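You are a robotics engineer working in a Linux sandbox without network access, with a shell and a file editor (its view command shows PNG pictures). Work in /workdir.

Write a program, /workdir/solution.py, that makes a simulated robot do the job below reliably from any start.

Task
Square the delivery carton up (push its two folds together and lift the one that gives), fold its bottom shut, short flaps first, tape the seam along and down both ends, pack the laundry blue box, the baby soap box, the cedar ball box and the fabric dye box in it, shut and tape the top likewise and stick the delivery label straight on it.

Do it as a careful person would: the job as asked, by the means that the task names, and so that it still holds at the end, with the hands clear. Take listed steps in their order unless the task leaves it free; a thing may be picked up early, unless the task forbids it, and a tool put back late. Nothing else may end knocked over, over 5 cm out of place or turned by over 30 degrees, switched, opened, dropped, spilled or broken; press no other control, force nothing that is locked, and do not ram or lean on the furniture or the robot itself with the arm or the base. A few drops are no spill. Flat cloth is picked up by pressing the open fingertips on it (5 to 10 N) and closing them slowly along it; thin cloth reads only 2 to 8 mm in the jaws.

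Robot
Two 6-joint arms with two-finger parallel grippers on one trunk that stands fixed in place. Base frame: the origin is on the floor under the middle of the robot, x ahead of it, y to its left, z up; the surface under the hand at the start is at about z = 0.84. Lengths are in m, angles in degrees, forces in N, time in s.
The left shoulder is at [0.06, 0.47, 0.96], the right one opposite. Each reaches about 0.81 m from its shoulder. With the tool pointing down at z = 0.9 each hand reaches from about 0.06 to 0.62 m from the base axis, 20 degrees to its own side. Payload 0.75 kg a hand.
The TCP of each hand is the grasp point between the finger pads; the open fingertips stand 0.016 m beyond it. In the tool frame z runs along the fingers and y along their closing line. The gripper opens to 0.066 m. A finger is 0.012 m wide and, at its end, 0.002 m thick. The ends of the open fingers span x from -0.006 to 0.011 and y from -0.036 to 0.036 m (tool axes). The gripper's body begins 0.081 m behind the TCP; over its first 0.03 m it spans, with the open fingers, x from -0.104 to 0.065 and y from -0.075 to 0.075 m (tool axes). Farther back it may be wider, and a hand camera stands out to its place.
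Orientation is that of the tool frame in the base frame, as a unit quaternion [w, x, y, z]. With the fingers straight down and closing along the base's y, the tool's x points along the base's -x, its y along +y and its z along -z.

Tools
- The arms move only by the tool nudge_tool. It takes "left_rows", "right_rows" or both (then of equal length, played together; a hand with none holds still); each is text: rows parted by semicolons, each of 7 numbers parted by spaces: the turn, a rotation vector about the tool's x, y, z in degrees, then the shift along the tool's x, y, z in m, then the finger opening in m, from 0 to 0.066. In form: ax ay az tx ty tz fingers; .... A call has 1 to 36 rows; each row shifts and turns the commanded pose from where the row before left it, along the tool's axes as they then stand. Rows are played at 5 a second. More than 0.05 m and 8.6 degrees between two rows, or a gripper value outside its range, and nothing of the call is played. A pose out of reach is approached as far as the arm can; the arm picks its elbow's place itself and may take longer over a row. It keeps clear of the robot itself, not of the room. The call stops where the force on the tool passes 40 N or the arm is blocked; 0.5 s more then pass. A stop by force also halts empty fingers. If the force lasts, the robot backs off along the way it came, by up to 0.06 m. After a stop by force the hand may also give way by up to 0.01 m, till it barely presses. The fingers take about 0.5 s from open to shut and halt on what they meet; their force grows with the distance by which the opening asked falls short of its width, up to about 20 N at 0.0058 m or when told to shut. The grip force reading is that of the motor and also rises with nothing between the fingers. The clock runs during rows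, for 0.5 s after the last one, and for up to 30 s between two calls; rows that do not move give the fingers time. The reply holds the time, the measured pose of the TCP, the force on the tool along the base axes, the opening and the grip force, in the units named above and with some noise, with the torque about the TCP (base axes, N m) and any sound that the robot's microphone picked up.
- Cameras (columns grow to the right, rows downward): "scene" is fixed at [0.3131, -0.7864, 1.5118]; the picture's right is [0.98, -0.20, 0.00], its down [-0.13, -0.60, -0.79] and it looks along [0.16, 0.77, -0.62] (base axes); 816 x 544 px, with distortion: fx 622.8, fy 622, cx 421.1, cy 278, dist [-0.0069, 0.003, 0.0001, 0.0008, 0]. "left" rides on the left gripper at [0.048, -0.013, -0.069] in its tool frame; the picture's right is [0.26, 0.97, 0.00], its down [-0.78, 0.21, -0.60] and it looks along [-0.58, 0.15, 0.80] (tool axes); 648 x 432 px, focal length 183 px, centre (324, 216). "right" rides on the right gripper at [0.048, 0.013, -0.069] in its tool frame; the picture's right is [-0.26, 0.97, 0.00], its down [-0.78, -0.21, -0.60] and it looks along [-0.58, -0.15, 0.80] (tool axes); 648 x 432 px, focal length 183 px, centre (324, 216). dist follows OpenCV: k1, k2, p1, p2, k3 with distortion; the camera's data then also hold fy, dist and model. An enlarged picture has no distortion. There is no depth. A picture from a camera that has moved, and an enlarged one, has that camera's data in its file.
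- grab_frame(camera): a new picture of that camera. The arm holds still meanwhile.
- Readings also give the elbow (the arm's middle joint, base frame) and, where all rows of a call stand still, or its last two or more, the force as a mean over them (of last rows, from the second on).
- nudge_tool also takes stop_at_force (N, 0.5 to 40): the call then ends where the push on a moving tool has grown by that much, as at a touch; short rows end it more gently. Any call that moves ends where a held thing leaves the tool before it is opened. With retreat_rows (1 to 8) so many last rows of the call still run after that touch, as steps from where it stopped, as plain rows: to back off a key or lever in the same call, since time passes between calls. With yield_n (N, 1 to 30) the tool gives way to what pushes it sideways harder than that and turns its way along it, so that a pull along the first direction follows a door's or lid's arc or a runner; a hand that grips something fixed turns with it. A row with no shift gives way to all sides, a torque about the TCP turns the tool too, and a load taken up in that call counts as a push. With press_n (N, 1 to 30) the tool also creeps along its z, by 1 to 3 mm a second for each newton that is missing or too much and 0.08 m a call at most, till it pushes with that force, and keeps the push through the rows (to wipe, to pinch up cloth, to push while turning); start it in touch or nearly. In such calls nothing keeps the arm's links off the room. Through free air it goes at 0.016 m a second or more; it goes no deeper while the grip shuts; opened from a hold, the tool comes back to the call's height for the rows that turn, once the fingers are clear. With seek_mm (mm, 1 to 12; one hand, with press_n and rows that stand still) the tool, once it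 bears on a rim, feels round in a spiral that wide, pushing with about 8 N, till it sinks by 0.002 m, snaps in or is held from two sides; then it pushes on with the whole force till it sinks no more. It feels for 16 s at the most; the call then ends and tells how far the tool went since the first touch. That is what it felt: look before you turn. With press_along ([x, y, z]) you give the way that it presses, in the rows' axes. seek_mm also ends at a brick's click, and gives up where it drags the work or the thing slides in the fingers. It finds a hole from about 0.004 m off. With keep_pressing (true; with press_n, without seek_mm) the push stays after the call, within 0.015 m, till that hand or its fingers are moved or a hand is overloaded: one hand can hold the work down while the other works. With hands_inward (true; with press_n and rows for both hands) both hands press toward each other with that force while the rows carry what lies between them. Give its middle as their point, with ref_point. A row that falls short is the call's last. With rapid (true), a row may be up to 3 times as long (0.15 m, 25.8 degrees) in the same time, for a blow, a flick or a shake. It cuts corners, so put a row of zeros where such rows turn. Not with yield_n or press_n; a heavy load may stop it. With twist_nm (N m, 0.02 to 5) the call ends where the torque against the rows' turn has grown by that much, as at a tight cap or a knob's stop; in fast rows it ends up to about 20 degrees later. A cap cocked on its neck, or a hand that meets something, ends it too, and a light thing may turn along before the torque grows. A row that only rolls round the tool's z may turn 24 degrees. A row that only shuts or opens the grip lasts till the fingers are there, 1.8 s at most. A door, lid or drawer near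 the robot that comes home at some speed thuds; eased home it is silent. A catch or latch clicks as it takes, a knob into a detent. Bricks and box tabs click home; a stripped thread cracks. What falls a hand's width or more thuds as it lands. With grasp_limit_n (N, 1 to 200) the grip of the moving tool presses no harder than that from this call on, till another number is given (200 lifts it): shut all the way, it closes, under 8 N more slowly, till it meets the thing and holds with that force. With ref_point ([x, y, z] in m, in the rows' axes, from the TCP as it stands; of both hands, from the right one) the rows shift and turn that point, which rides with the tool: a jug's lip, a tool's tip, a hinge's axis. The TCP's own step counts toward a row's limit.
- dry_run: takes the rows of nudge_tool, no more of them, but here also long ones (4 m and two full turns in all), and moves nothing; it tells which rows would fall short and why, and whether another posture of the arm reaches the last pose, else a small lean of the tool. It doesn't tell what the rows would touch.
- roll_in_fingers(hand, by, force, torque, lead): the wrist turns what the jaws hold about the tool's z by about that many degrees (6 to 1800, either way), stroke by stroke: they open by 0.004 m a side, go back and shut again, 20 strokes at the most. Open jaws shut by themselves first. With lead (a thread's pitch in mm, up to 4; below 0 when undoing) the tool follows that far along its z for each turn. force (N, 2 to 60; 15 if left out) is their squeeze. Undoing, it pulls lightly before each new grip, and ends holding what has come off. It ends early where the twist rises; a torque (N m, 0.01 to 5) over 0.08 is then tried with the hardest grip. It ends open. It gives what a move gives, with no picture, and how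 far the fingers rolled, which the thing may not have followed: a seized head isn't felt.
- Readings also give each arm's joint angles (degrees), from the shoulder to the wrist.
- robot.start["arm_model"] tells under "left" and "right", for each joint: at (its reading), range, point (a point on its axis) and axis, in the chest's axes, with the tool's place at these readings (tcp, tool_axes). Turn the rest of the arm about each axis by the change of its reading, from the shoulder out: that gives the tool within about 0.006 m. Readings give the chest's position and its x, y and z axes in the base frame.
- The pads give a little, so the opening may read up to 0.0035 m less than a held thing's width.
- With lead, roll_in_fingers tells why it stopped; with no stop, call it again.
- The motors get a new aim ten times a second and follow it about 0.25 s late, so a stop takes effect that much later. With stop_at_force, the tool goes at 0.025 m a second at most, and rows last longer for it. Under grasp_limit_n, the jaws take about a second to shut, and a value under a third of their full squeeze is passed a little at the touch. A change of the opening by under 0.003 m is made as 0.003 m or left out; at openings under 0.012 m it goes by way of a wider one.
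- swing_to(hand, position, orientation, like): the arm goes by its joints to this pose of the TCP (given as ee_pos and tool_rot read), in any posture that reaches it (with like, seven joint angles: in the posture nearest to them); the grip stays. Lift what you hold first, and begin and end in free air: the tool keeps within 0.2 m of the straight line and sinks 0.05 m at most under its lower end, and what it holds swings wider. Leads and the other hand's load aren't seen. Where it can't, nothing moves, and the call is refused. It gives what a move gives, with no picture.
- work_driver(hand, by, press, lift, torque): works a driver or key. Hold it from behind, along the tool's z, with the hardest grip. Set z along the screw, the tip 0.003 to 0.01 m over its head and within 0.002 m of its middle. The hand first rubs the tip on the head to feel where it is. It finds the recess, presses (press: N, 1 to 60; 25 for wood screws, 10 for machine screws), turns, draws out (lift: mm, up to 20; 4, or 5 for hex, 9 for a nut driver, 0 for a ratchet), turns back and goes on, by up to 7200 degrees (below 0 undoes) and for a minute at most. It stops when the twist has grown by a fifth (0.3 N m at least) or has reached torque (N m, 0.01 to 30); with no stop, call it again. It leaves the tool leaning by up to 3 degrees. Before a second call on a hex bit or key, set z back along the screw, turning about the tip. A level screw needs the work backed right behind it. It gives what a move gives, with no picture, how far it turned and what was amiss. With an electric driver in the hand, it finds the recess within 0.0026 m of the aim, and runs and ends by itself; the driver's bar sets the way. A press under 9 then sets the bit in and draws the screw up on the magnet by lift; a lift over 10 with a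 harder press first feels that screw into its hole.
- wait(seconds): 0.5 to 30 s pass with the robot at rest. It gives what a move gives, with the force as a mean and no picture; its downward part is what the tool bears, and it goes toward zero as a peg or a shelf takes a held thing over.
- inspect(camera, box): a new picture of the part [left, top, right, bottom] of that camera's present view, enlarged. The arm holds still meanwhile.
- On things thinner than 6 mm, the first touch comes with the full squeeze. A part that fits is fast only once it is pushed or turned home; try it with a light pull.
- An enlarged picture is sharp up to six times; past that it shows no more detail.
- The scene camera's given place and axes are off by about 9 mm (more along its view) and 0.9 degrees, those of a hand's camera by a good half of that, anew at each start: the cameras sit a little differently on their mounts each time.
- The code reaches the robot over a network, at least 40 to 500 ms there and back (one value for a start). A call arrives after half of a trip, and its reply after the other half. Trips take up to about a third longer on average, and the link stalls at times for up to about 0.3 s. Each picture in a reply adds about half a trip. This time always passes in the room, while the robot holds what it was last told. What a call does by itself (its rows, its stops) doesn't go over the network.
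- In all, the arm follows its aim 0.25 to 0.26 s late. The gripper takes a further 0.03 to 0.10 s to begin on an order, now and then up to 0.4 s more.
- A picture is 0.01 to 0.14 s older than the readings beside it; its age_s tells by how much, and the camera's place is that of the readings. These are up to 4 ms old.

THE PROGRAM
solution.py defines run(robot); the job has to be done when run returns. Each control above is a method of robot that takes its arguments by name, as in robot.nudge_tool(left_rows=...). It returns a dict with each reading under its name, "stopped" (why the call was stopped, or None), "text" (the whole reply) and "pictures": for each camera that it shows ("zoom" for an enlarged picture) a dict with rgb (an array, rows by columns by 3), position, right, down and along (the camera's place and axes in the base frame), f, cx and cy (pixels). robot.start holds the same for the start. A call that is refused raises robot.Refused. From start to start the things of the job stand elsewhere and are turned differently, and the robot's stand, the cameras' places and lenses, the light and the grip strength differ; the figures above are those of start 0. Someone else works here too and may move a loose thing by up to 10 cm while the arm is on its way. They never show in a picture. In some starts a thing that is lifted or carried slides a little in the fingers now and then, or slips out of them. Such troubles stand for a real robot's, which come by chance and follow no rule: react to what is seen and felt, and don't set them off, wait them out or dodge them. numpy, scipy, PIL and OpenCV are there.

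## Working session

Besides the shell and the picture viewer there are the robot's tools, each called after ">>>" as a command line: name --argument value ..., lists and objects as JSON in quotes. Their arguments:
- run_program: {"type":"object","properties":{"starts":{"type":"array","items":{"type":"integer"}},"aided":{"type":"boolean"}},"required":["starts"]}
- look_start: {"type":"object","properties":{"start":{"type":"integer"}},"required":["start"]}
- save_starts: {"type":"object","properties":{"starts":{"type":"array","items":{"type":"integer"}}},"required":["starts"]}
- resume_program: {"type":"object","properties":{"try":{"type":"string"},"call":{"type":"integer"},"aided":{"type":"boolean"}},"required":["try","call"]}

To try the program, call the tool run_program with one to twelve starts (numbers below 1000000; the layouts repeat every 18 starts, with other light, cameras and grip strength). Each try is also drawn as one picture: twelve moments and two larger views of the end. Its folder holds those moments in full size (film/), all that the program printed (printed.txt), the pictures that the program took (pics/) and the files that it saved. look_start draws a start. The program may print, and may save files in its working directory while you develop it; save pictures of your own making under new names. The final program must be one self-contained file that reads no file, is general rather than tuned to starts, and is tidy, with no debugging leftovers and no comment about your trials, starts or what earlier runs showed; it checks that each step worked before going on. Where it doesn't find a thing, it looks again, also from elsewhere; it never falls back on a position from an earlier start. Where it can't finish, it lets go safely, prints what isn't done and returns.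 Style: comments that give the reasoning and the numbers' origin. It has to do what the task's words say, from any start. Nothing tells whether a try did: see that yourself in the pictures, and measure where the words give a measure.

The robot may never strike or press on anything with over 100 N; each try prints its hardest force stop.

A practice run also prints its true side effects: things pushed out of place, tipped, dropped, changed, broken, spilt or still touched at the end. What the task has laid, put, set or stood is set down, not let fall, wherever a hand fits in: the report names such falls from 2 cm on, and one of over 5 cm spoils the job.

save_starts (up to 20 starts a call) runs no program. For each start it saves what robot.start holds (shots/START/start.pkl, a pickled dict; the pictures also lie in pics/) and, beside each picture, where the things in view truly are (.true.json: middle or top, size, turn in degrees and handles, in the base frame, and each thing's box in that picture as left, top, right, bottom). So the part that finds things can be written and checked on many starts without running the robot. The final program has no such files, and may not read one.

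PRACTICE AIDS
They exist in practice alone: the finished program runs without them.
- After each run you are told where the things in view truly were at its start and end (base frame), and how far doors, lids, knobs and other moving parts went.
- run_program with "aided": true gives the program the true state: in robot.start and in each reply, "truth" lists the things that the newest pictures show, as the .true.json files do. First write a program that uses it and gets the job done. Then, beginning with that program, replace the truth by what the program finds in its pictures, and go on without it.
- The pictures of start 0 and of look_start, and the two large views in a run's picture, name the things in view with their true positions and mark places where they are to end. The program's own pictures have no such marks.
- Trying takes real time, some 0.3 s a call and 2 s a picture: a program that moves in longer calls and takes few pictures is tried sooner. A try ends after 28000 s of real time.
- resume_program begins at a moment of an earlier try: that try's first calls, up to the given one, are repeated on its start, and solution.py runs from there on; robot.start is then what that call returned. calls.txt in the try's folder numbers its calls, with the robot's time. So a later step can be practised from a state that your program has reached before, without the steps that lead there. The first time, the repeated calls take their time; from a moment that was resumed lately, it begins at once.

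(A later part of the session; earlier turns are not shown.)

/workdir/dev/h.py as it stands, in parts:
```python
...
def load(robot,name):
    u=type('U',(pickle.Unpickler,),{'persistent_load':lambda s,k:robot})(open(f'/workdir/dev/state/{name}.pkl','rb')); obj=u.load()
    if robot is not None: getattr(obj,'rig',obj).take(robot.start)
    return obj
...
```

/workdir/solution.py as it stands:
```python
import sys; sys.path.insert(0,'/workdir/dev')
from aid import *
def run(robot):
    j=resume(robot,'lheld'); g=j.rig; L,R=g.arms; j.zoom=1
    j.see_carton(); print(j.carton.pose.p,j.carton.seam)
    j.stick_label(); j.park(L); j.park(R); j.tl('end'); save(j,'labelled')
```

```bash
cd /workdir; cat src/n_tape.py src/p_pack.py src/q_label.py
```

```text
from m_close import *
# ---------------------------------------------------------------- taping


GUN_POINTS = np.concatenate([edge_points(GUN_BLOCKS[::2], 0.03), [ROLL + rot_z(a) @ vec(ROLL_RADIUS, 0, w)
                                                                  for a in range(0, 360, 20) for w in (-0.026, 0.026)]])


TAIL = LID - 0.051


def gun_at(roller, seam, lean):
    """The gun with its roller at a point, for taping toward the heading `seam`; at lean 0 its handle is upright."""
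    ahead = rot_z(seam) @ X
    x, y = -cosd(lean) * Z - sind(lean) * ahead, sind(lean) * Z - cosd(lean) * ahead
    R = np.column_stack([x, y, np.cross(x, y)])
    return Pose(roller - R @ ROLLER, R)


def twisted(gun, force, give):
    """The gun turned about the grip by `give` degrees per N m of its own weight and of a force on its roller."""
    grip, axis = gun(HANDLE), gun.R[:, 2]
    torque = np.cross(gun(ROLLER) - grip, force) + np.cross(gun((0.02, 0, 0)) - grip, -1.7 * Z)
    return gun.turned(give * axis * (axis @ torque), grip)


class Taping:
    """Takes the tape gun, tapes the seam that faces up, and lays the gun down."""

    def over_handle(self, gun, along, depth):
        """The right tool over the handle of the lying gun, its TCP that far below the handle's axis."""
        return Pose(gun((along, HANDLE[1], -depth)), aim(heading(gun.R[:, 0]), 90))

    def slide_gun(self, goal):
        """Take the lying gun's handle between the fingertips and slide it over its board."""
        rig, right = self.rig, self.right
        start, end = (self.over_handle(gun, -0.052, 0.004) for gun in (self.gun, goal))
        self.travel(right, start + 0.07 * Z, OPEN, like=vec(0, 0, 90, 0, 90, 0))
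        rig.settle(right)
        rig.move({right: start}, speed=0.06)
        rig.settle(right)
        rig.move({right: 0.0}, hold=2)
        rig.move({right: end}, speed=0.06)
        rig.move({right: [0.05, end + 0.07 * Z]})
        self.gun = goal

    def take_gun(self):
        """Between the fingertips the gun would swing down. So its handle is drawn out over the table's edge and
        taken at the fingers' roots, where it lies against the hand."""
        rig, right = self.rig, self.right
        short = self.gun(HANDLE)[0] - (self.table_edge - 0.022)
        aside = self.gun.p[1] - (self.gun_home.p[1] - 0.045)
        if max(abs(short), abs(aside) / 3) > 0.006:
            self.slide_gun(Pose(self.gun.p - vec(short, aside, 0), self.gun_home.R))
            self.see_gun()
        deep = self.over_handle(self.gun, HANDLE[0], 0.053)
        self.travel(right, deep + 0.11 * Z, 0.05, like=vec(0, 0, 90, 0, 90, 0))
        rig.move({right: deep + 0.03 * Z}, speed=0.08)
        rig.settle(right)
        rig.move({right: deep}, speed=0.04)
        rig.settle(right, tries=1)
        rig.move({right: 0.0}, hold=3)
        self.gun_in_hand = deep.inv() * self.gun
        self.gun_place, self.gun = self.gun, None
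        right.load = (0.2, self.gun_in_hand((0.02, 0, 0)))
        self.held['right'] = self.gun_in_hand(GUN_POINTS)
        rig.move({right: deep + 0.12 * Z}, speed=0.06)

    def lay_gun(self):
        rig, right = self.rig, self.right
        deep = self.over_handle(self.gun_place, HANDLE[0], 0.053)
        self.travel(right, deep + 0.1 * Z, like=vec(0, 0, 90, 0, 90, 0))
        rig.move({right: deep + 0.025 * Z}, speed=0.08)
        rig.settle(right)
        rig.move({right: deep}, speed=0.03)
        right.load, self.held['right'], self.gun = None, (), self.gun_place
        rig.move({right: [0.05, deep + 0.11 * Z]}, speed=0.08)

    def hold_lid(self, along):
        """The left fingers come down astride the seam and hold both long flaps shut."""
        carton, rig, left = self.carton, self.rig, self.left

        def at(angle, dip):
            point = carton.flap(NEAR, angle)((along, 0.056, CARD / 2))
            _, half, z = carton.pose.inv()(point)
            pose = tip(carton.pose((along, 0, z + 0.004)), aim(carton.seam - 180, dip))
            return left.pressing(pose, -Z * np.interp(angle, (52, 90), (0, 19))), min(OPEN, max(2 * half - 0.004, 0.03))

        dip = next((dip for dip in range(50, 30, -4) if left.stretch(at(45, dip)[0] + 0.025 * Z) < REACH), 30)
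        self.travel(left, at(45, dip)[0] + 0.025 * Z, OPEN)
        rig.settle(left)
        rig.move({left: [at(angle, dip) for angle in sweep(50, 90)]}, speed=0.06, hold=1)

    def roller(self, x, z, facing, lean, force):
        """The right tool's pose with the roller pressing on the carton at (x, z) of its seam's plane.

        `facing` is the surface's direction: -90 the right wall, 0 the lid, 90 the left wall. The gun twists about
        the grip by 8 degrees per N m, wrist and pads together, and the arm gives by 1 mm for 0.8 N."""
        carton = self.carton
        normal = carton.pose.R @ vec(sind(facing), 0, cosd(facing))
        gun = gun_at(carton.pose((x, 0, z)) + normal * ROLLER_RADIUS, carton.seam, lean)
        return twisted(gun, normal * force, -8) * self.gun_in_hand.inv() - normal * force / 800

    def over_the_top(self, start, end):
        """Postures from one call of `roller` to another, across the place where the wrist is straight.

        Keeping the gun upright there would spin the forearm into its stop. So the forearm's roll goes evenly from
        the one value to the other, and the gun may lean sideways meanwhile; its roller stays where it should be."""
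        right, ahead = self.right, self.carton.pose.R[:, 0]
        first, last = (min(right.postures(self.roller(*end_)), key=lambda q: abs(q[3] - 90), default=None)
                       for end_ in (start, end))
        if first is None or last is None:
            raise Trouble('the gun cannot be brought round the first edge')
        point, postures = self.gun_in_hand(ROLLER), []
        for share in np.linspace(0, 1, 2 + int((end[3] - start[3]) / 7)):
            wanted, q = self.roller(*(vec(*start) + share * (vec(*end) - start))), first + share * (last - first)

            def miss(change):
                pose = right.forward(q + np.insert(change, 3, 0))
                spin = turn_of(pose.R @ wanted.R.T)
                clear = unit(Z - ahead) * 0.025 * math.radians(norm(spin))  # a roller that leans dips one rim
                return [*(pose(point) - wanted(point) - clear) * 1000, spin[2], spin @ np.cross(Z, ahead)]

            postures.append(q + np.insert(least_squares(miss, np.zeros(5)).x, 3, 0))
        return postures

    def roll(self, *stations, speed=0.05, tries=4):
        """Move the roller through stations, steering it by the joints' readings.

        The force readings are all friction. How hard the roller presses shows in how far the soft arm is held
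        back; at the first station it goes deeper till that is right, and it keeps correcting from there."""
        right, carton = self.right, self.carton
        for index, station in enumerate(stations):
            x, z, facing, _, force = station
            normal = carton.pose.R @ vec(sind(facing), 0, cosd(facing))
            for _ in range(tries if index == 0 else 1):
                self.rig.move({right: self.roller(*station) + self.steer}, speed=speed)
                is_at, sent_to = ((pose * self.gun_in_hand)(ROLLER) for pose in (right.pose, right.goal))
                miss = (carton.pose((x, 0, z)) + normal * ROLLER_RADIUS
                        - twisted(right.pose * self.gun_in_hand, normal * force, 3)(ROLLER))
                if force:
                    sunk = miss @ normal
                    lever = np.cross(is_at - right.pose.p, normal) @ right.pose.R[:, 2]
                    lacking = force * (1 / 800 + math.radians(4.9) * lever ** 2) - (is_at - sent_to) @ normal
                    miss = miss - normal * (sunk + (lacking if sunk < 0.008 else 0))
                self.steer = np.clip(self.steer + 0.7 * miss, -0.02, 0.02)
                self.look((x, z, is_at, miss))
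                if norm(miss) < 0.003:
                    break

    def tape_seam(self):
        self.hold_lid(0.072)
        self.tape_first_wall()
        self.tape_lid()
        self.tape_last_wall()

    def tape_first_wall(self):
        rig, right = self.rig, self.right
        self.steer = np.zeros(3)
        self.travel(right, self.roller(-END - 0.05, LID + 0.01, -90, -48, 0), like=vec(0, 0, 90, 90, 60, 110))
        self.see_gun_in_hand()
        self.roll((-END - 0.01, TAIL, -90, -55, 0))
        self.roll(*[(-END, z, -90, -55, 6.5) for z in (TAIL, LID - 0.03, LID - 0.009)], speed=0.04)
        start, end = (-END - 0.002, LID, -70, -35, 0), (-END + 0.006, LID + 0.005, 0, 30, 0)
        rig.move({right: self.roller(*start)}, speed=0.06)
        rig.follow({right: self.over_the_top(start, end)})
        self.steer = np.zeros(3)
        self.roll(end)

    def tape_lid(self):
        carton, rig, left = self.carton, self.rig, self.left
        self.roll(*[(x, LID, 0, lean, 5) for x, lean in ((-END + 0.008, 30), (-0.07, 21), (-0.03, 12))], tries=2)
        # The tape holds the flaps now. The left hand makes way and holds the carton beside the tape,
        # because the tape's pull would tip it over.
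        beside = self.beside_seam()
        rig.move({left: [left.pose + carton.pose.R @ vec(0.02, 0, 0.012), (beside + 0.02 * Z, 0.0)]}, speed=0.08)
        rig.settle(left)
        rig.move({left: [beside, left.pressing(beside, -14 * Z)]}, speed=0.05)
        self.roll(*[(x, LID, 0, lean, 5) for x, lean in ((0.015, 18), (0.06, 24), (END - 0.013, 30))], tries=1)
        self.steer = np.zeros(3)
        carton.flaps[TOP] = 90

    def beside_seam(self):
        return tip(self.carton.pose((0.09, -0.064, LID + 0.005)), aim(self.carton.seam - 222, 21))

    def tape_last_wall(self):
        """Pressed end on, the gun tends to swing aside between the jaws till its roll lies against the hand.
        If it has done so, the wall is taped again with the gun as it then sits."""
        carton, rig, left, right = self.carton, self.rig, self.left, self.right
        self.roll((END, LID + 0.005, 15, 50, 0), (END + 0.004, LID + 0.003, 55, 75, 0), tries=1)
        for _ in range(3):
            self.roll((END + 0.006, LID - 0.008, 90, 85, 0))
            self.roll(*[(END, z, 90, 85, 5.5) for z in (LID - 0.012, LID - 0.03, TAIL)], speed=0.03)
            self.roll((END + 0.008, TAIL, 90, 85, 0), tries=1)
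            before = self.gun_in_hand
            self.see_gun_in_hand()
            if abs(self.gun_in_hand(ROLLER)[2] - before(ROLLER)[2]) < 0.006:
                break
        # The blade cuts the tape once the gun is about 0.1 m from where it last stuck.
        off = self.roller(END, TAIL, 90, 85, 0)
        rig.move({right: [off + carton.pose.R @ vec(0.025, 0.025, 0.02), off + carton.pose.R @ vec(0.025, 0.07, 0.135)]}, speed=0.08)
        self.look((0, 0, X, X * 0))
        beside = self.beside_seam()
        rig.move({left: [beside + 0.015 * Z, beside + carton.pose.R @ vec(0.05, -0.01, 0.04)]})
from o_turn import *
# ---------------------------------------------------------------- packing

SPREAD = -39  # where the long flaps rest after spreading
LEAN = 18  # the right hand holds a box leaning this far along it, so that its camera block fits in the carton


class Packing:
    def spread_long_flaps(self):
        """The hand is as wide as the carton, so both long flaps are bent outward first, at once for balance.

        A finger's edge lies across each flap's rim and presses toward the crease, so that friction holds it there."""
        carton, rig, left, right = self.carton, self.rig, self.left, self.right

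        def at(arm, angle, share, dip):
            if arm is left:
                flap, R, edge = carton.flap(FAR, angle), aim(carton.seam - 207, dip), vec(0.0155, -0.035, -0.008)
            else:
                flap, R, edge = carton.flap(NEAR, angle), aim(carton.seam - 90, 58), vec(0.0155, 0, -0.008)
            pose = Pose(flap((-0.082 * arm.side, FLAP, -CARD / 2)) - R @ edge, R)
            force = flap.R @ vec(0, -np.interp(-angle, (20, 65), (5, 1)), 0.76 * crease_force(-angle))
            return arm.pressing(pose, force * share)

        dip = next((dip for dip in range(50, 32, -3) if left.stretch(at(left, -45, 1, dip)) < REACH), 32)
        inward = {arm: carton.pose.R[:, 1] * arm.side for arm in rig.arms}
        for arm in (right, left):
            self.travel(arm, at(arm, 0, 0, dip) + 0.025 * Z + 0.004 * inward[arm], OPEN)
        rig.settle(*rig.arms)
        rig.move({arm: at(arm, 0, 0, dip) + 0.003 * Z for arm in rig.arms}, speed=0.04)
        self.note(f'hook {dip}')
        for a, b in ((0, -58),):
            rig.move({arm: [at(arm, angle, 1, dip) for angle in sweep(a, b)] for arm in rig.arms}, speed=0.05)
            self.note(f'spread {b}')
        self.dwell()
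        rig.move({arm: [at(arm, angle, 0, dip) + 0.004 * Z for angle in sweep(-58, -30)] + [at(arm, -30, 0, dip) + 0.03 * Z]
                  for arm in rig.arms}, speed=0.08)
        carton.flaps[TOP, [FAR, NEAR]] = SPREAD

    def carry(self, arm, box):
        """Note that the hand now holds the box."""
        box.holder, box.in_hand = arm, arm.goal.inv() * box.pose
        arm.load = (0.06, box.in_hand.p)
        self.held[arm.name] = box.in_hand(edge_points([block((0, 0, 0), box.size)], 0.03))

    def let_go(self, arm, box):
        box.pose, box.holder = arm.goal * box.in_hand, None
        arm.load, self.held[arm.name] = None, ()

    def pick_box(self, box):
        """The left hand takes the box by its rear half, with the camera block trailing."""
        rig, left = self.rig, self.left
        others = self.blocks(without=box)
        options = []
        for flip, dip, skew, bank in itertools.product((0, 180), (50, 45, 55), (0, 8, -8, 16, -16), (0, 8, -8)):
            frame = box.pose * Pose(R=rot_z(flip))
            pose = tip(frame((-0.014, 0, box.size[2] / 2 - 0.021)), frame.R @ rot_x(bank) @ aim(skew, dip, 180))
            way = [pose + 0.07 * Z, pose + 0.035 * Z, pose]
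            for course in left.courses(way):
                gap = min(gap_to(left, q, others) for q in course)
                options.append((1000 * min(gap, 0.01) - abs(skew) / 6 - abs(bank) / 3 - abs(dip - 50) / 6
                                - 500 * max(0, max(map(left.stretch, way)) - REACH), frame, pose, course[0], gap, dip, skew, bank))
        if not options:
            raise Trouble(f'the {box.name} is out of reach')
        _, box.pose, pose, like, *info = max(options, key=lambda option: option[0])
        print('pick', box.name, info, like.round(), left.stretch(pose))
        self.travel(left, pose + 0.07 * Z, OPEN, like)
        rig.move({left: pose + 0.03 * Z}, speed=0.1)
        rig.settle(left)
        rig.move({left: [pose, 0.0]}, speed=0.05, hold=2)
        self.carry(left, box)
        rig.move({left: pose + 0.07 * Z}, speed=0.08)

    def hand_over(self, box):
        """Only the right arm reaches down into the carton; it takes the box from the left hand by its other half."""
        rig, left, right = self.rig, self.left, self.right
        grip = tip(vec(0.021, 0, box.size[2] / 2 - 0.012), aim(180, 90 - LEAN))
        place = Pose((min(self.table_edge + 0.03, 0.35), 0.0, 1.04), rot_z(-90) @ rot_y(12))
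        self.travel(left, place * box.in_hand.inv())
        rig.settle(left)
        box.pose = left.pose * box.in_hand
        self.see_held(box)
        take = box.pose * grip
        self.travel(right, take.ahead(-0.035), OPEN, like=vec(60, 0, 90, 0, 90, -20))
        rig.settle(right)
        rig.move({right: [take, 0.0]}, speed=0.04, hold=2)
        self.let_go(left, box)
        self.carry(right, box)
        rig.move({left: [OPEN, left.goal - box.pose.R[:, 0] * 0.07]})

    def stow(self, box, end, side):
        """Set the box down in a quarter of the carton. The hand leans toward the middle both ways."""
        carton, rig, right = self.carton, self.rig, self.right
        floor = 2 * CARD - LID

        def at(x, y, height):
            R = rot_x(15 * side) @ rot_z(90 + 90 * end)
            return carton.pose * Pose((x * end, y * side, floor + box.size[2] / 2 + height), R) * box.in_hand.inv()

        way = [at(0.04, 0.022, 0.1), at(0.046, 0.028, 0.05), at(0.046, 0.032, 0.012)]
        self.travel(right, way[0], like=vec(40, 0, 90, 0, 90, -13 + 90 * end))
        rig.settle(right)
        rig.move({right: way[1]}, speed=0.08)
        rig.settle(right)
        rig.move({right: way[2]}, speed=0.04)
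        self.note('low')
        self.let_go(right, box)
        rig.move({right: float(box.size[1] + 0.008)}, hold=1)
        rig.move({right: way[1::-1]}, speed=0.08)
        box.pose = carton.pose * Pose((0.046 * end, 0.032 * side, floor + box.size[2] / 2))
from p_pack import *
# ---------------------------------------------------------------- the label

LABEL = vec(0.114, 0.076, 0)
PINCH = 0.012  # how far onto the label the fingertips go


class Labelling:
    def take_label(self):
        """Pinch the end that stands out over the feeder. The hand dips so that its rail clears the board."""
        rig, left, label = self.rig, self.left, self.label
        at = tip(label((PINCH - LABEL[0] / 2, 0, 0)), label.R @ aim(0, 18, 90))
        self.travel(left, at + label.R @ vec(-0.035, 0, 0.012), 0.022, like=vec(-50, 30, 100, -75, -54, 136))
        rig.move({left: at + label.R @ vec(-0.022, 0, 0)})
        rig.settle(left)
        rig.move({left: [at, 0.0]}, speed=0.04, hold=2)
        rig.move({left: [at + label.R @ vec(*step) for step in ((-0.01, 0, 0.02), (-0.07, 0, 0.06), (-0.13, 0, 0.1))]},
                 speed=0.05)
        self.label = None
        self.held['left'] = aim(0, 18, 90).T @ vec(0.085, 0, -0.05) + vec((-0.04, 0, TIP), (0.04, 0, TIP))

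    def stick_label(self):
        """The label goes lengthwise on the near long flap, as the instruction sheet shows it.

        Its free end hangs 50 mm down, 85 mm ahead of the fingers. That end is set down first and the hand sinks
        backward. The right fingers keep it in place while the left ones slide off the glue, and press it down all
        over; wiping would drag the carton along."""
        carton, rig, left, right = self.carton, self.rig, self.left, self.right
        y = 0.036

        def holding(x, height):
            return tip(carton.pose((x, y, LID + height)), aim(carton.seam - 180, 22, 90))

        def dab(x, height, force=0):
            return right.pressing(tip(carton.pose((x, y, LID + 0.003 + height)), aim(carton.seam, 55)), -force * Z)

        def press(*places):
            rig.move({right: [pose for x in places for pose in (dab(x, 0.012), dab(x, 0, 7), dab(x, 0, 7), dab(x, 0.012))]},
                     speed=0.04)

        self.travel(left, holding(0.028, 0.085))
        rig.move({left: holding(0.028, 0.062)})
        rig.settle(left)
        self.tl('over')
        rig.move({left: [holding(0.028, 0.048), holding(0.038, 0.028), holding(0.043, 0.011)]}, speed=0.03)
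        self.tl('laid')
        self.travel(right, dab(-0.047, 0.04), 0.054)
        rig.settle(right)
        press(-0.047, -0.028, -0.009)
        rig.move({right: dab(-0.009, 0, 6)}, speed=0.04)
        rig.move({left: [0.008, holding(0.07, 0.011), holding(0.13, 0.04)]}, speed=0.03)
        self.held['left'] = ()
        self.tl('off')
        rig.move({right: dab(-0.009, 0.012)}, speed=0.04)
        press(0.009, 0.028, 0.047)
        rig.move({right: 0.016})
        press(0.047, 0.028, 0.009, -0.009, -0.028, -0.047)
        rig.move({right: dab(-0.047, 0.06)})
        self.tl('pressed')
```

```bash
cd /workdir; cat dev/h.py dev/aid.py dev/fast.py dev/search2.py dev/cal2.py
```

```text
import sys,pickle,os,json,glob,time
sys.path.insert(0,'/workdir/src')
for _m in sorted(glob.glob('/workdir/src/[a-z]_*.py')): exec('from %s import *'%os.path.basename(_m)[:-3])
np.set_printoptions(precision=3,suppress=True,linewidth=170)
def truth(rig): return {t['name'].replace('delivery ',''):t for t in rig.reply.get('truth') or []}
def show(rig,tag,*arms):
    for a in arms or rig.arms:
        print(f'{tag} n={rig.robot._n} {a.name[0]} p={a.pose.p} err={((a.pose.p-a.goal.p)*1000).round(1)} F={a.force.round(0)} op={a.opening}'.replace('  ',' '))
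def tcarton(rig,tag=''):
    T=truth(rig); o=[]
    for k,t in T.items():
        if k.startswith('carton') and 'now' in t: o.append(''.join(w[0] for w in k.split()[1:])+'=%.0f'%t['now'])
    c=T.get('carton'); i=T.get('carton inside')
    print(tag,'carton',c and (c['centre'],c['yaw'],c['tilt']),'in',i and (i['top'],i['yaw']),' '.join(sorted(o)))
def tthing(rig,name,tag=''):
    t=truth(rig).get(name); print(tag,name,t and [t.get(k) for k in('centre','yaw','tilt','handles','size')])
def pic(rig,cam='scene'): return rig.take(rig.robot.grab_frame(camera=cam))['pictures'][cam]
def zoomat(rig,P,half=80,cam='scene',ref=None):
    ref=ref or rig.scene_pic; d=np.asarray(P)-ref['position']; z=d@ref['along']
    u,v=ref['cx']+ref['f']*(d@ref['right'])/z,ref['cy']+ref['f']*(d@ref['down'])/z; H,W=ref['rgb'].shape[:2]
    u=np.clip(u,half*1.5,W-half*1.5); v=np.clip(v,half,H-half)
    return rig.take(rig.robot.inspect(camera=cam,box=[int(u-half*1.5),int(v-half),int(u+half*1.5),int(v+half)]))['pictures']['zoom']
class _P(pickle.Pickler):
    def persistent_id(s,o): return 'robot' if type(o).__name__=='Robot' else None
def save(obj,name,rig=None):
    rig=rig or getattr(obj,'rig',obj)
    _P(open(f'/workdir/dev/state/{name}.pkl','wb')).dump(obj); print('saved',name,os.path.basename(os.getcwd()),'call',rig.robot._n)
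def load(robot,name):
    u=type('U',(pickle.Unpickler,),{'persistent_load':lambda s,k:robot})(open(f'/workdir/dev/state/{name}.pkl','rb')); obj=u.load()
    if robot is not None: getattr(obj,'rig',obj).take(robot.start)
    return obj
def loadpic(path):
    d=json.load(open(path.replace('.png','.json'))); d={k:(np.array(v) if isinstance(v,list) else v) for k,v in d.items()}
    d['rgb']=cv2.imread(path)[:,:,::-1].copy(); return d
def rig0(robot):
    rig=Rig(robot); rig.scene_pic=robot.start['pictures']['scene']
    rig.left.error=vec(1.61,-.87,.7,-5.06,.1,.64); rig.right.error=vec(.57,-.93,1.17,-.99,-1.71,-1.75); rig.take(robot.start)
    for a in rig.arms: rig.adopt(a)
    return rig
def tgun(rig,tag=''):
    t=truth(rig).get('red tape gun')
    if not t: print(tag,'gun unseen'); return
    a=rig.right; P=a.pose.inv(); print(tag,'gun',t['centre'],t['yaw'],t['tilt'],'in tool: c',(P(t['centre'])*1000).round(),'h',(P(t['handles'][0])*1000).round(),'op',a.opening)
def gun_in_tool(rig):
    t=truth(rig)['red tape gun']; P=rig.right.pose.inv(); c=P(t['centre']); h=P(t['handles'][0])
    u=unit(c-h-.0165*Y); w=unit(np.cross(u,Y)); return Pose(c,np.column_stack([u,np.cross(w,u),w]))
def gun_at(p,saz,lam):
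    s=rot_z(saz)@X; u=-cosd(lam)*Z-sind(lam)*s; v=-cosd(lam)*s+sind(lam)*Z; R=np.column_stack([u,v,np.cross(u,v)])
    return Pose(np.asarray(p)-R@ROLLER,R)
def tpose(rig):
    """carton frame from truth: x toward left wall, y toward back wall, z toward top; origin = middle of the walls when square"""
    T=truth(rig); F=vec(*T['carton']['centre']); I=vec(*T['carton inside']['top'])
    h=-unit(next(vec(*t['axis']) for k,t in T.items() if k.endswith('wall') and 'axis' in t))
    w=unit((I-F)-h*(h@(I-F))); return Pose(F+w*.0768,np.column_stack([np.cross(w,h),w,h]))
def tshow(rig,tag=''):
    T=truth(rig); o=[]
    for k,t in T.items():
        if k.startswith('carton') and 'now' in t: o.append(''.join(w[0] for w in k.split()[1:])+'=%.0f'%t['now'])
    try: C=tpose(rig); s=f'C={C.p} seam={heading(C.R[:,0]):.0f} h={C.R[:,2].round(2)}'
    except Exception as e: s='?'
    print(tag,f'n={rig.robot._n}',s,' '.join(sorted(o)))
def tmodel(rig,old=None):
    T=truth(rig); F=vec(*T['carton']['centre']); C=tpose(rig)
    g=lambda k,d: T.get('carton '+k,{}).get('now',d)
    s=g('left wall',g('right wall',180-g('back wall',180-(old.shear if old else 90))))
    fl=[[g(f'{w} {e} flap',old.flaps[j][i] if old else 0) for i,w in enumerate(('front','right','back','left'))] for j,e in enumerate(('bottom','top'))]
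    return Carton(Pose(F+C.R@vec(-.075*cosd(s),.00175+.075*sind(s),0),C.R),s,fl)
ROOM0=np.array([span((.29,1.1),(-.9,.9),(.7,.84)),span((-.3,.2),(-.7,.7),(.7,.833)),span((.316,.656),(.029,.249),(.84,.851)),span((.33,.467),(.043,.23),(.84,.889)),
   span((.51,.652),(.082,.202),(.84,.926)),block((.75,-.2,.96),(.02,.5,.34),rot_y(35)),span((.31,.65),(-.575,-.415),(.84,.851))])
GUN0=np.array([span((.31,.62),(-.54,-.40),(.85,.91))])
def room(c=None,gun=True): return np.concatenate([ROOM0]+([GUN0] if gun else [])+([c.blocks()] if c else []))
WN=('front','right','back','left')
def tmodel(rig,old=None):
    T=truth(rig); old=old or getattr(rig,'tc',None)
    g=lambda k,d: T.get('carton '+k,{}).get('now',d)
    s=g('left wall',g('right wall',180-g('back wall',180-(old.shear if old else 90))))
    fl=[[g(f'{w} {e} flap',old.flaps[j][i] if old else 0) for i,w in enumerate(WN)] for j,e in enumerate(('bottom','top'))]
    c=Carton(Pose(),s,fl); M=c.blocks().mean(1); A=[];B=[];U=[];V=[]; W=list(c.walls())
    for i,w in enumerate(WN):
        for j,n in enumerate((f'carton {w} wall' if i else 'carton',f'carton {w} bottom flap',f'carton {w} top flap')):
            if n in T:
                A.append(M[3*i+j]); B.append(T[n]['centre'])
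                if 'axis' in T[n]: U.append(-Z if j==0 else W[i][1]*(-1 if j==1 else 1)); V.append(T[n]['axis'])
    if len(A)<2: return old
    A,B=np.array(A),np.array(B); H=(B-B.mean(0)).T@(A-A.mean(0))+np.array(V).T@np.array(U)*.002
    u,_,vt=np.linalg.svd(H); Rr=u@np.diag([1,1,np.linalg.det(u@vt)])@vt
    c.pose=Pose(B.mean(0)-Rr@A.mean(0),Rr); c.res=np.abs(c.pose(A)-B).max(); rig.tc=c; return c
def tpose(rig): return tmodel(rig).pose
def tshow(rig,tag=''):
    c=tmodel(rig); C=c.pose
    print(tag,f'n={rig.robot._n} C={C.p} seam={heading(C.R[:,0]):.1f} h={C.R[:,2].round(2)} sh={c.shear:.0f} B={c.flaps[0].round()} T={c.flaps[1].round()}'.replace('. ',' '),'RES%.3f'%c.res if c.res>.003 else '')
def flap_point(c,i,end,ang,r,along=0):
    m,t,o,_=list(c.walls())[i]; up=Z if end else -Z
    return c.pose(m+t*along+up*HINGE[i%2]+(up*cosd(ang)-o*sind(ang))*r+(o*cosd(ang)+up*sind(ang))*CARD/2)
def best_aim(arm,stages,azs,dips,rolls,opening=0,top=4,smax=.585):
    """stages: list of (tip point, blocks for body, blocks for fingers)"""
    out=[]; F=finger_points(opening); F=F[F[:,2]<0]
    for az,dip,roll in itertools.product(azs,dips,rolls):
        Rr=aim(az,dip,roll); P=[tip(p,Rr) for p,_,_ in stages]
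        if max(arm.stretch(p) for p in P)>smax: continue
        qs=arm.postures(P[0],8)
        qs=[q for q in qs if all((lambda r: r is not None and np.abs(r-q).max()<45 and abs(r[4])>12)(arm.posture(p,q)) for p in P)]
        if not qs: continue
        gap=min(min(distances(p(arm.body),b).min(),distances(p(F),f).min()+.004) for p,(_,b,f) in zip(P,stages))
        out.append((round(float(gap),4),int(az),int(dip),int(roll),qs[0].round()))
    out.sort(key=lambda t:-t[0]); return out[:top]
def heard(rig): return [l for l in rig.reply.get('text','').split('\n') if l.startswith(('heard','stop','pressed'))]
def canon(c,s=120):
    """relabel so that z is up and x points to azimuth ~s"""
    P,sh,F=c.pose,c.shear,c.flaps.copy()
    if P.R[2,2]<0: P=P*Pose(R=np.diag([1.,-1,-1])); sh=180-sh; F=F[::-1][:,[2,1,0,3]]
    if P.R[:,0]@(rot_z(s)@X)<0: P=P*Pose(R=np.diag([-1.,-1,1])); F=F[:,[2,3,0,1]]
    return Carton(P,sh,F)
def cshow(rig,tag=''):
    c=canon(tmodel(rig)); C=c.pose
    print(tag,f'n={rig.robot._n} C={C.p} s={heading(C.R[:,0]):.1f} tilt={math.degrees(math.acos(min(1,C.R[2,2]))):.0f} sh={c.shear:.0f} up={c.flaps[1].round()} dn={c.flaps[0].round()}'.replace('. ',' '),*heard(rig)); return c
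"""truth-fed stand-in for the perception while the motions are developed"""
from h import *
MIX=[v for k,v in list(globals().items()) if k in('Closing','Taping','Squaring','Packing','Labelling','Turning')]
class Aid(*MIX):
    def __init__(s,robot,rig):
        s.robot,s.rig=robot,rig; s.left,s.right=rig.arms; s.room=ROOM0; s.extra={'gun':GUN0}; s.carton=None; s.held={}
    @property
    def real(s): return bool(s.robot.start)
    gun=Pose((.463,-.471,.88),rot_z(4)); table_edge=.27
    boxes=()
    def blocks(s,without=None): return np.concatenate([s.room,s.carton.blocks()]+([s.gun(GUN_BLOCKS)] if s.gun else [])+[b.blocks() for b in s.boxes if b is not without and not b.holder])
    def see_boxes(s):
        T=truth(s.rig)
        if not s.boxes:
            s.boxes=[Box(n,z,Pose(p,rot_z(-89))) for n,z,p in (('laundry blue box',(.07,.042,.036),(.439,.193,.869)),('baby soap box',(.08,.046,.034),(.442,.083,.868)),('cedar ball box',(.074,.044,.038),(.354,.191,.87)),('fabric dye box',(.066,.04,.032),(.357,.081,.867)))]
            s.room=np.concatenate([s.room[:3],s.room[5:],[span((.533,.651),(.087,.197),(.84,.926)),span((.509,.62),(.103,.179),(.922,.928))]])
        for b in s.boxes:
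            if s.real and b.name in T and not b.holder: b.pose=Pose(T[b.name]['centre'],rot_z(T[b.name]['yaw']))
    def see_held(s,b): s.tbox(b,'held')
    def tbox(s,b,tag):
        if not s.real: return
        t=truth(s.rig).get(b.name)
        if not t: pic(s.rig); t=truth(s.rig).get(b.name)
        if not t: return print(tag,b.name,'unseen')
        P=b.holder.pose*b.in_hand if b.holder else b.pose
        print(tag,b.name[:4],'off',(P.inv()(t['centre'])*1000).round(),'yaw',round(wrap(t['yaw']-heading(P.R[:,0]),180)),'tilt',t['tilt'],'op',[round(a.opening*1000) for a in s.rig.arms],*heard(s.rig))
    def see_gun(s):
        if s.real:
            t=truth(s.rig).get('red tape gun')
            if t: s.gun=Pose(t['centre'],rot_z(t['yaw']))
            print('gun',t and (t['centre'],t['yaw'],t['tilt']))
    def travel(s,arm,pose,grip=None,like=None):
        if grip is not None and grip!=arm.grip: s.rig.move({arm:float(grip)})
        travel(s.rig,arm,pose,s.blocks(),like,s.held.get(arm.name,()))
    def park(s,arm): s.travel(arm,Pose((.27,.16,1.13),aim(-65,45)) if arm is s.left else Pose((.3,-.45,1.12),aim(30,70)))
    def see_carton(s):
        if s.real or s.carton is None: pic(s.rig); s.carton=canon(tmodel(s.rig))
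    def qs(s): return ' | '.join('%.0f '%(1000*a.stretch(a.goal))+' '.join('%.0f'%v for v in a.q_goal[3:]) for a in s.rig.arms)
    def note(s,tag):
        if not s.real: return print(tag,s.qs())
        cshow(s.rig,tag); print('      ',*['%s %s F%.0f op%.0f'%(a.name[0],((a.pose.p-a.goal.p)*1000).round(),norm(a.force),a.opening*1000) for a in s.rig.arms])
    def see_gun_in_hand(s):
        if s.real: pic(s.rig); s.gun_in_hand=gun_in_tool(s.rig); print('gun tilt %.1f'%math.degrees(math.asin(s.gun_in_hand.R[2,0])),s.gun_in_hand.p)
    def look(s,tag):
        g=s.rig; R=s.right
        if not s.real: return print('%.3f %.3f'%tag[:2],s.qs(),'gap %.0f'%(1000*gap_to(R,R.q,s.left.solid(s.left.q),s.held['right'])))
        G=s.gun_in_hand; c=canon(tmodel(g)); Gn=gun_in_tool(g) if 'red tape gun' in truth(g) else G; ro=c.pose.inv()((R.pose*Gn)(ROLLER))-vec(0,0,LID); d=s.carton.pose.inv()*c.pose
        mm=lambda v:(np.asarray(v)*1000).round().astype(int); Ci=s.carton.pose.inv()
        print(*mm((tag[0],tag[1]-LID)),'dC',mm(d.p),'ro',mm(ro),'rd',mm(Ci(tag[2])-LID*Z),'miss',mm(Ci.R@tag[3]),'st',mm(Ci.R@s.steer),'piv%.0f'%math.degrees(math.asin(Gn.R[2,0])),*[h[7:] for h in heard(g)])
def resume(robot,name):
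    o=load(robot,name)
    if isinstance(o,Rig): o=Aid(robot,o); o.carton=canon(tmodel(o.rig))
    return o

LOG=[]
def logging(rig):
    take=rig.take
    def t(r):
        r=take(r)
        if 'left_torque' in r: LOG.append([(a.name,a.read.copy(),a.sent,a.told,vec(*r[a.name+'_contact_force']),vec(*r[a.name+'_torque'])) for a in rig.arms]); pickle.dump(LOG,open('log.pkl','wb'))
        return r
    rig.take=t
def _tl(j,tag):
    if not j.real: return print(tag,j.qs())
    t=truth(j.rig).get('label') ; Ci=j.carton.pose.inv(); mm=lambda p:((Ci(p)-LID*Z)*1000).round()
    if not t: pic(j.rig); t=truth(j.rig).get('label')
    print(tag,t and (mm(t['centre']),'yaw %.0f'%wrap(t['yaw']-90-j.carton.seam,180),t['tilt'],t['foot_top_z']),'tips',*[mm(a.pose.ahead(TIP).p) for a in j.rig.arms],*heard(j.rig))
    if getattr(j,'zoom',0): zoomat(j.rig,j.carton.pose((0,.03,LID+.01)),50)
Aid.tl=_tl
"""fast kinematic check of steps for a layout: only the listed poses, no path finding"""
import sys,io,contextlib; sys.path.insert(0,'/workdir/dev')
from aid import *
import aid
class Robot:
    _n=0; start={}
    class Refused(Exception): pass
    def __getattr__(s,k):
        if k.startswith('__'): raise AttributeError(k)
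        return lambda **kw:{'stopped':None,'text':''}
class FRig(Rig):
    def __init__(s):
        s.robot=Robot(); s.left,s.right=s.arms=Arm('left'),Arm('right'); s.reply={}
        s.put(s.left,vec(-60,-20,100,0,60,0)); s.put(s.right,vec(0,-20,100,0,80,0))
    def put(s,a,q): a.q=a.q_goal=q; a.pose=a.goal=a.forward(q); a.opening=a.grip
    def take(s,r): return r
    def settle(s,*a,**k): pass
    def go(s,a,p):
        if isinstance(p,Pose):
            n=1+int(max(norm(p.p-a.goal.p)/.04,norm(turn_of(a.goal.R.T@p.R))/12)); g=a.goal
            for k in range(1,n+1):
                q=a.posture(g.toward(p,k/n),a.q_goal)
                if q is None or (np.abs(q-a.q_goal).max()>60 and abs(q[4])>22): raise Trouble('reach '+a.name)
                s.put(a,q)
        else: s.put(a,p)
    def check(s,arms):
        j=s.job; m=s.m
        for a in arms:
            m['S'+a.name[0]]=max(m.get('S'+a.name[0],0),a.stretch(a.goal)); q=a.q
            m['lim']=min(m.get('lim',99),(q-JOINT_LOW).min(),(JOINT_HIGH-q).min())
            m['q5'+a.name[0]]=min(m.get('q5'+a.name[0],99),abs(q[4]))
            if s.gaps:
                o=s.arms[a is s.left]; H=j.held.get(a.name,()); B=o.solid(o.q)
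                m['arms']=min(m.get('arms',1),gap_to(a,q,B,H)); 
                R_=np.concatenate([j.room[1:]]+([j.gun(GUN_BLOCKS)] if j.gun and s.gunin else [])+[b.blocks() for b in j.boxes if s.boxin])
                m['room']=min(m.get('room',1),gap_to(a,q,R_,H)); m['table']=min(m.get('table',1),distances(np.concatenate([a.goal(a.body)]+([a.goal(H)] if len(H) else [])),j.room[:1]).min())
    def move(s,ways,**k):
        ways={a:w if isinstance(w,list) else [w] for a,w in ways.items()}
        for leg in range(max(map(len,ways.values()))):
            for a,w in ways.items():
                it=w[min(leg,len(w)-1)]
                if isinstance(it,tuple): a.grip=it[1]; it=it[0]
                if isinstance(it,Pose): s.go(a,it)
                else: a.grip=it
            if leg%3==0 or leg==max(map(len,ways.values()))-1: s.check(ways)
    def follow(s,ways,**k):
        for qs in zip(*ways.values()):
            for a,q in zip(ways,qs): s.put(a,q)
            s.check(ways)
class Fast(Aid):
    def __init__(s,dx,dy,gaps=True):
        g=FRig(); Aid.__init__(s,g.robot,g); g.job=s; g.m={}; g.gaps=gaps; g.gunin=g.boxin=True; d=vec(dx,dy,0); s.d=d
        s.room=np.array([span((.27,1.1),(-.9,.9),(.7,.84))+d,span((-.3,.2),(-.7,.7),(.7,.833)),span((.316,.656),(.029,.249),(.84,.851))+d,span((.293,.633),(-.553,-.393),(.84,.851))+d,
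            span((.533,.651),(.082,.202),(.84,.926))+d,block((.75,-.2,.96),(.02,.5,.34),rot_y(35))+d])
        s.table_edge=.27+dx; s.gun=s.gun_home=Pose(d+(.463,-.471,.88),rot_z(4)); s.label=Pose(d+(.566,.141,.926),rot_z(1))
        s.boxes=[Box(n,z,Pose(d+p,rot_z(-89))) for n,z,p in (('laundry blue box',(.07,.042,.036),(.439,.193,.869)),('baby soap box',(.08,.046,.034),(.442,.083,.868)),('cedar ball box',(.074,.044,.038),(.354,.191,.87)),('fabric dye box',(.066,.04,.032),(.357,.081,.867)))]
        s.carton=lying(Pose(d+(.445,-.115,.84)),2)
    def travel(s,arm,pose,grip=None,like=None):
        if grip is not None: arm.grip=grip
        qs=arm.postures(pose,2.)
        if not qs: raise Trouble('no posture '+arm.name)
        s.rig.put(arm,min(qs,key=lambda q:np.abs(q-(arm.q if like is None else like)).sum()))
        m=s.rig.m; m['S'+arm.name[0]]=max(m.get('S'+arm.name[0],0),arm.stretch(pose))
    def note(s,t): pass
    def look(s,t): pass
    def tl(s,t): pass
    def rest(s): s.rig.put(s.left,vec(-20,-20,100,0,60,0)); s.rig.put(s.right,vec(0,-20,100,0,80,0))
    def step(s,f,*a):
        s.rig.m=m={}
        try:
            with contextlib.redirect_stdout(io.StringIO()): f(*a)
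        except Trouble as e: m['fail']=str(e)[:22]
        return m
def fmt(m): return ' '.join(f'{k}={v if k=="fail" else round(v*(1 if k in("lim","q5l","q5r") else 1000))}' for k,v in m.items())
def standing(x,y,s,up=False): return Carton(Pose((x,y,TABLE+(LID if up else HINGE[0]+FLAP)),rot_z(s)),90,[[90*up]*4,[0]*4])
LAY=[(0,0),(.05,.05),(0,.1),(0,.05),(.1,-.05),(.05,-.05)]
if __name__=='__main__':
    for dx,dy in LAY:
        j=Fast(dx,dy); print(dx,dy); print('  open',fmt(j.step(j.open_tube))); j.rest()
        print('  stand',fmt(j.step(j.stand_tube,standing(max(.38,.27+dx+.075),-.18+max(dy,0)/2,120).pose)))
from fast import *
def stage1(dx,dy,x,y,s,gaps=True):
    j=Fast(dx,dy,gaps); out={}; j.rig.boxin=True
    j.carton=lying(Pose(j.d+(.445,-.115,.84)),75)
    out['stand']=j.step(j.stand_tube,standing(x,y,s).pose)
    for n,f in (('short',j.fold_short_flaps),('crease',lambda:(j.crease_short_flap(RIGHT),j.crease_short_flap(LEFT))),('long',j.fold_long_flaps)):
        j.rest(); j.carton=standing(x,y,s); out[n]=j.step(f)
    j.rest(); j.carton=standing(x,y,s); j.step(j.take_gun); out['tape']=j.step(j.tape_seam); j.step(j.lay_gun)
    j.rest(); out['flip']=j.step(j.turn_over,standing(x,y,s).pose)
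    return out
def stage2(dx,dy,x,y,s,gaps=True):
    j=Fast(dx,dy,gaps); out={}; j.step(j.take_gun); j.step(j.lay_gun)
    j.rest(); j.carton=standing(x,y,s,1); out['spread']=j.step(j.spread_long_flaps)
    j.rest(); j.rig.boxin=False
    b=j.boxes[0]; b.in_hand=tip(vec(0.021, 0, b.size[2] / 2 - 0.012), aim(180, 90 - LEAN)).inv()
    out['stow']=j.step(lambda:[j.stow(b,*es) for es in ((1,-1),(-1,-1),(1,1),(-1,1))]); j.boxes=()
    j.rest(); out['short']=j.step(j.fold_short_flaps)
    j.rest(); out['long']=j.step(j.fold_long_flaps_over_goods)
    j.rest(); j.step(j.take_gun); out['tape']=j.step(j.tape_seam); j.step(j.lay_gun)
    j.rest(); out['label']=j.step(j.stick_label)
    return out
def brief(o): return ' | '.join(f"{k} {'FAIL '+m['fail'] if 'fail' in m else ''}{m.get('Sl',0)*1000:.0f}/{m.get('Sr',0)*1000:.0f} L{m.get('lim',0):.0f}"+(f" r{m['room']*1000:.0f}" if m.get('room',1)<.01 else '')+(f" a{m['arms']*1000:.0f}" if m.get('arms',1)<.015 else '') for k,m in o.items())
if __name__=='__main__':
    st,dx,dy=int(sys.argv[1]),*map(float,sys.argv[2:4])
    for x,y,s in itertools.product(*[eval(a) for a in sys.argv[4:7]]):
        print(x,y,s,brief((stage1,stage2)[st-1](dx,dy,x,y,s)))
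import sys,glob; sys.path.insert(0,'/workdir/dev')
from vis import *
OUT=[]
for f in sorted(glob.glob('/workdir/runs/009*/log.pkl')):
    D=pickle.load(open(f,'rb')); B=carton(2)+A(D['c'][0],D['c'][1]+.075,.84)
    for h in HANDS:
        L=[e for e in D['log'] if e['h']==h]; E=[]
        for i,e in enumerate(L):
            if e['pic'] is not None: e['dq']=e['q']-L[i-1]['q']; E.append(e)
        # finger mask: pixels that stay dark in every picture
        mx=np.percentile([cv2.GaussianBlur(e['pic']['rgb'],(0,0),1.5).astype(float).mean(2) for e in E],90,axis=0)
        sd=np.std([warm(e['pic']['rgb'])[0] for e in E],axis=0); mask=cv2.dilate(cv2.morphologyEx((sd<.035).astype(np.uint8),cv2.MORPH_OPEN,np.ones((3,3))),np.ones((11,11)))
        cv2.imwrite(f'/tmp/mask_{h}.png',mask*255)
        for e in E:
            c=Cam(e['pic']); e['c']=c; p,R=fk(h,e['q'])[:2]; e['mp']=e['R'].T@(c.p-e['p']); e['mR']=e['R'].T@c.R; e['tau']=gravity(h,e['q'])
            e['dp']=c.p-(p+R@e['mp']); e['dR']=c.R@(R@e['mR']).T
        def camof(e,x):
            dq=x[:6]+np.r_[0,x[12:17]]*e['tau']+np.r_[0,x[17:22]]*np.tanh(e['tau']/A(1,.2,.2,.05,.05,.01))+x[22:28]*np.sign(e['dq'])
            _,p,R=chain(h,e['q']+dq); return Cam(e['pic'],p+R@(e['mp']+x[6:9]/1000)+e['dp'],e['dR']@R@ex(np.radians(x[9:12]))@e['mR'])
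        sig=np.r_[[2]*6,[4]*3,[.6]*3,.3,.4,2,2,5,[.5]*5,[.3]*6]
        x=np.zeros(28)
        for rng in (22,12,6,3):
            for e in E:
                cam=camof(e,x); idx,n=outline(cam,B,.012); P=at(B,idx); uv=cam.proj(P); q,ok=search(cam,uv,n,rng)
                qi=np.clip(q.astype(int),0,[647,431]); ok&=mask[qi[:,1],qi[:,0]]==0; e['obs']=(P[ok],q[ok],n[ok])
            def res(x): return [((camof(e,x).proj(e['obs'][0])-e['obs'][1])*e['obs'][2]).sum(1) for e in E]
            x=least_squares(lambda x:np.r_[np.concatenate(res(x))/3,x/sig*rng/6],x,loss='cauchy',f_scale=rng/10,max_nfev=12).x
        r=np.concatenate(res(x))
        print(f.split('/')[-2],h,'med|r| %.2f rms %.2f n %d'%(np.median(np.abs(r)),r.std(),len(r)))
        print('  off',x[:6].round(2),'mount',x[6:12].round(1),'\n  k',x[12:17].round(2),'bl',x[17:22].round(2),'dir',x[22:].round(2))
        d=np.array([np.r_[(chain(h,e['q']+x[:6]+np.r_[0,x[12:17]]*e['tau']+np.r_[0,x[17:22]]*np.sign(e['tau']))[1]-fk(h,e['q'])[0])*1000] for e in E]); print('  tcp err',d.mean(0).round(1),d.std(0).round(1))
        OUT.append((f,h,x,[{k:v for k,v in e.items() if k not in('pic','c')} for e in E]))
pickle.dump(OUT,open('/workdir/dev/obs.pkl','wb'))
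```

View /workdir/start0/pics/000_scene.png

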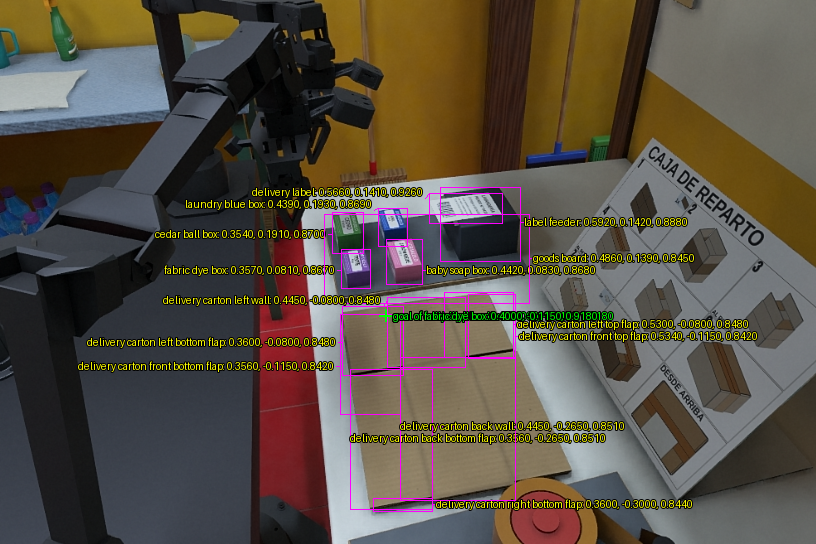

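```bash
cd /workdir; ls shots/0 shots/0/pics; python3 - <<'E'
import json,glob
d=json.load(open(glob.glob('shots/0/pics/*scene*.true.json')[0]))
for t in (d if isinstance(d,list) else d['things']): print(t)
E
cat runs/009_start0/solution.py | head -50
```

```text
shots/0:
pics
start.pkl

shots/0/pics:
000_left.json
000_left.png
000_left.true.json
000_right.json
000_right.png
000_right.true.json
000_scene.json
000_scene.png
000_scene.true.json
{'name': 'laundry blue box', 'centre': [0.439, 0.193, 0.869], 'size': [0.07, 0.042, 0.036], 'yaw': -89.0, 'tilt': 0, 'foot_top_z': [0.851, 0.887], 'box': [378, 208, 407, 246]}
{'name': 'delivery carton inside', 'top': [0.4, -0.115, 0.918], 'size': [0.208, 0.138], 'yaw': -90.0}
{'name': 'baby soap box', 'centre': [0.442, 0.083, 0.868], 'size': [0.08, 0.046, 0.034], 'yaw': -89.0, 'tilt': 0, 'foot_top_z': [0.851, 0.885], 'box': [386, 239, 422, 284]}
{'name': 'cedar ball box', 'centre': [0.354, 0.191, 0.87], 'size': [0.074, 0.044, 0.038], 'yaw': -89.0, 'tilt': 0, 'foot_top_z': [0.851, 0.889], 'box': [332, 212, 363, 253]}
{'name': 'fabric dye box', 'centre': [0.357, 0.081, 0.867], 'size': [0.066, 0.04, 0.032], 'yaw': -89.0, 'tilt': 0, 'foot_top_z': [0.851, 0.883], 'box': [341, 249, 370, 288]}
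{'name': 'delivery label', 'centre': [0.566, 0.141, 0.926], 'size': [0.076, 0.114, 0.0], 'yaw': -89.0, 'tilt': 0, 'foot_top_z': [0.925, 0.927], 'box': [429, 193, 502, 223]}
{'name': 'delivery carton left bottom flap', 'centre': [0.36, -0.08, 0.848], 'handles': [[0.33, -0.104, 0.849]], 'moves': 'turns', 'axis': [0.0, -1.0, 0.03], 'pivot': [0.398, -0.08, 0.848], 'now': 0.0, 'shut_open': [90.0, 0.0], 'box': [342, 306, 403, 375]}
{'name': 'goods board', 'centre': [0.486, 0.139, 0.845], 'size': [0.22, 0.34, 0.011], 'yaw': -89.0, 'tilt': 0, 'foot_top_z': [0.84, 0.851], 'box': [324, 214, 529, 303]}
{'name': 'delivery carton front bottom flap', 'centre': [0.356, -0.115, 0.842], 'handles': [[0.326, -0.079, 0.842]], 'moves': 'turns', 'axis': [0.0, 1.0, 0.0], 'pivot': [0.394, -0.115, 0.842], 'now': 0.0, 'shut_open': [90.0, 0.0], 'box': [340, 314, 400, 414]}
{'name': 'delivery carton left wall', 'centre': [0.445, -0.08, 0.848], 'moves': 'turns', 'axis': [-1.0, 0.0, 0.0], 'pivot': [0.445, -0.155, 0.849], 'now': 2.0, 'shut_open': [90.0, 0.0], 'box': [387, 297, 465, 367]}
{'name': 'delivery carton back bottom flap', 'centre': [0.356, -0.265, 0.851], 'handles': [[0.326, -0.301, 0.851]], 'moves': 'turns', 'axis': [0.0, -1.0, 0.0], 'pivot': [0.394, -0.265, 0.851], 'now': 0.0, 'shut_open': [90.0, 0.0], 'box': [350, 369, 432, 509]}
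{'name': 'label feeder', 'centre': [0.592, 0.142, 0.888], 'size': [0.12, 0.118, 0.075], 'yaw': -89.0, 'tilt': 0, 'foot_top_z': [0.851, 0.926], 'box': [440, 187, 520, 261]}
{'name': 'delivery carton right bottom flap', 'centre': [0.36, -0.3, 0.844], 'handles': [[0.33, -0.276, 0.844]], 'moves': 'turns', 'axis': [0.0, 1.0, -0.03], 'pivot': [0.398, -0.3, 0.844], 'now': -0.0, 'shut_open': [90.0, 0.0], 'box': [373, 498, 432, 511]}
{'name': 'delivery carton back wall', 'centre': [0.445, -0.265, 0.851], 'moves': 'turns', 'axis': [-1.0, 0.0, 0.0], 'pivot': [0.445, -0.375, 0.849], 'now': 178.0, 'shut_open': [90.0, 0.0], 'box': [400, 357, 515, 500]}
{'name': 'delivery carton left top flap', 'centre': [0.53, -0.08, 0.848], 'handles': [[0.56, -0.08, 0.848]], 'moves': 'turns', 'axis': [0.0, 1.0, -0.03], 'pivot': [0.492, -0.08, 0.848], 'now': 0.0, 'shut_open': [90.0, 0.0], 'box': [444, 292, 513, 357]}
{'name': 'delivery carton front top flap', 'centre': [0.534, -0.115, 0.842], 'handles': [[0.564, -0.115, 0.842]], 'moves': 'turns', 'axis': [0.0, -1.0, 0.0], 'pivot': [0.496, -0.115, 0.842], 'now': 0.0, 'shut_open': [90.0, 0.0], 'box': [468, 294, 515, 358]}
import sys; sys.path.insert(0,'/workdir/dev')
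from lib import *
def run(robot):
    b=Bot(robot); rng=np.random.default_rng(int(abs(b.pos['left'][0])*1e4)); log=[]
    c=np.array(b.truth['carton left wall']['centre'])+A(0,-.11,0)
    def rec(h,kind,pic=None):
        r=b.last
        log.append(dict(h=h,kind=kind,cmd=b.cmd[h],q=b.q[h],p=b.pos[h],R=b.R[h],F=b.F[h],T=np.array(r.get(h+'_torque',[0,0,0])),pic=pic,g=b.g[h]))
    park={'left':(A(.25,.42,1.1),DOWN),'right':(A(.25,-.5,1.1),DOWN)}
    for h in HANDS: b.swing(h,*park[h])
    sc=b.pic()
    for h in HANDS:
        k=0
        while k<22:
            p=c+A(rng.uniform(-.15,.08),rng.uniform(-.2,.25),rng.uniform(.18,.3)); R=aim(rng.uniform(-120,120),rng.uniform(5,110),rng.choice([0,0,90,-90,180])+rng.uniform(-30,30))
            s=ik(h,p,R)
            if not s or reach(h,p,R)>.585 or abs(s[0][4])<12 or abs(s[0][3])>140 or abs(s[0][5])>150 or s[0][4]>110: continue
            cam=p+R@A(.048,0,-.069); al=R@A(-.58,.15*(1 if h=='left' else -1),.8)
            if unit(c-cam)@al<.8: continue
            try: b.swing(h,p,R,like=s[0])
            except robot.Refused: continue
            k+=1; rec(h,'swing')
            for j in range(2):
                q=s[0]+rng.choice([-1,1],6)*A(3,3.5,4.5,6,6,6)*rng.uniform(.8,1.2); p1,R1=fk(h,q)[:2]
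                if j: p1,R1=p,R
                if p1[2]<1.0: continue
                b.go(**{h:(p1,R1)},v=.08,hold=1); last=b.last; rec(h,'nudge')
            pic=b.pic(h); log[-1]['pic']=pic
        b.swing(h,*park[h])
    pickle.dump(dict(log=log,c=c,scene=sc,truth=b.truth),open('log.pkl','wb'))
```

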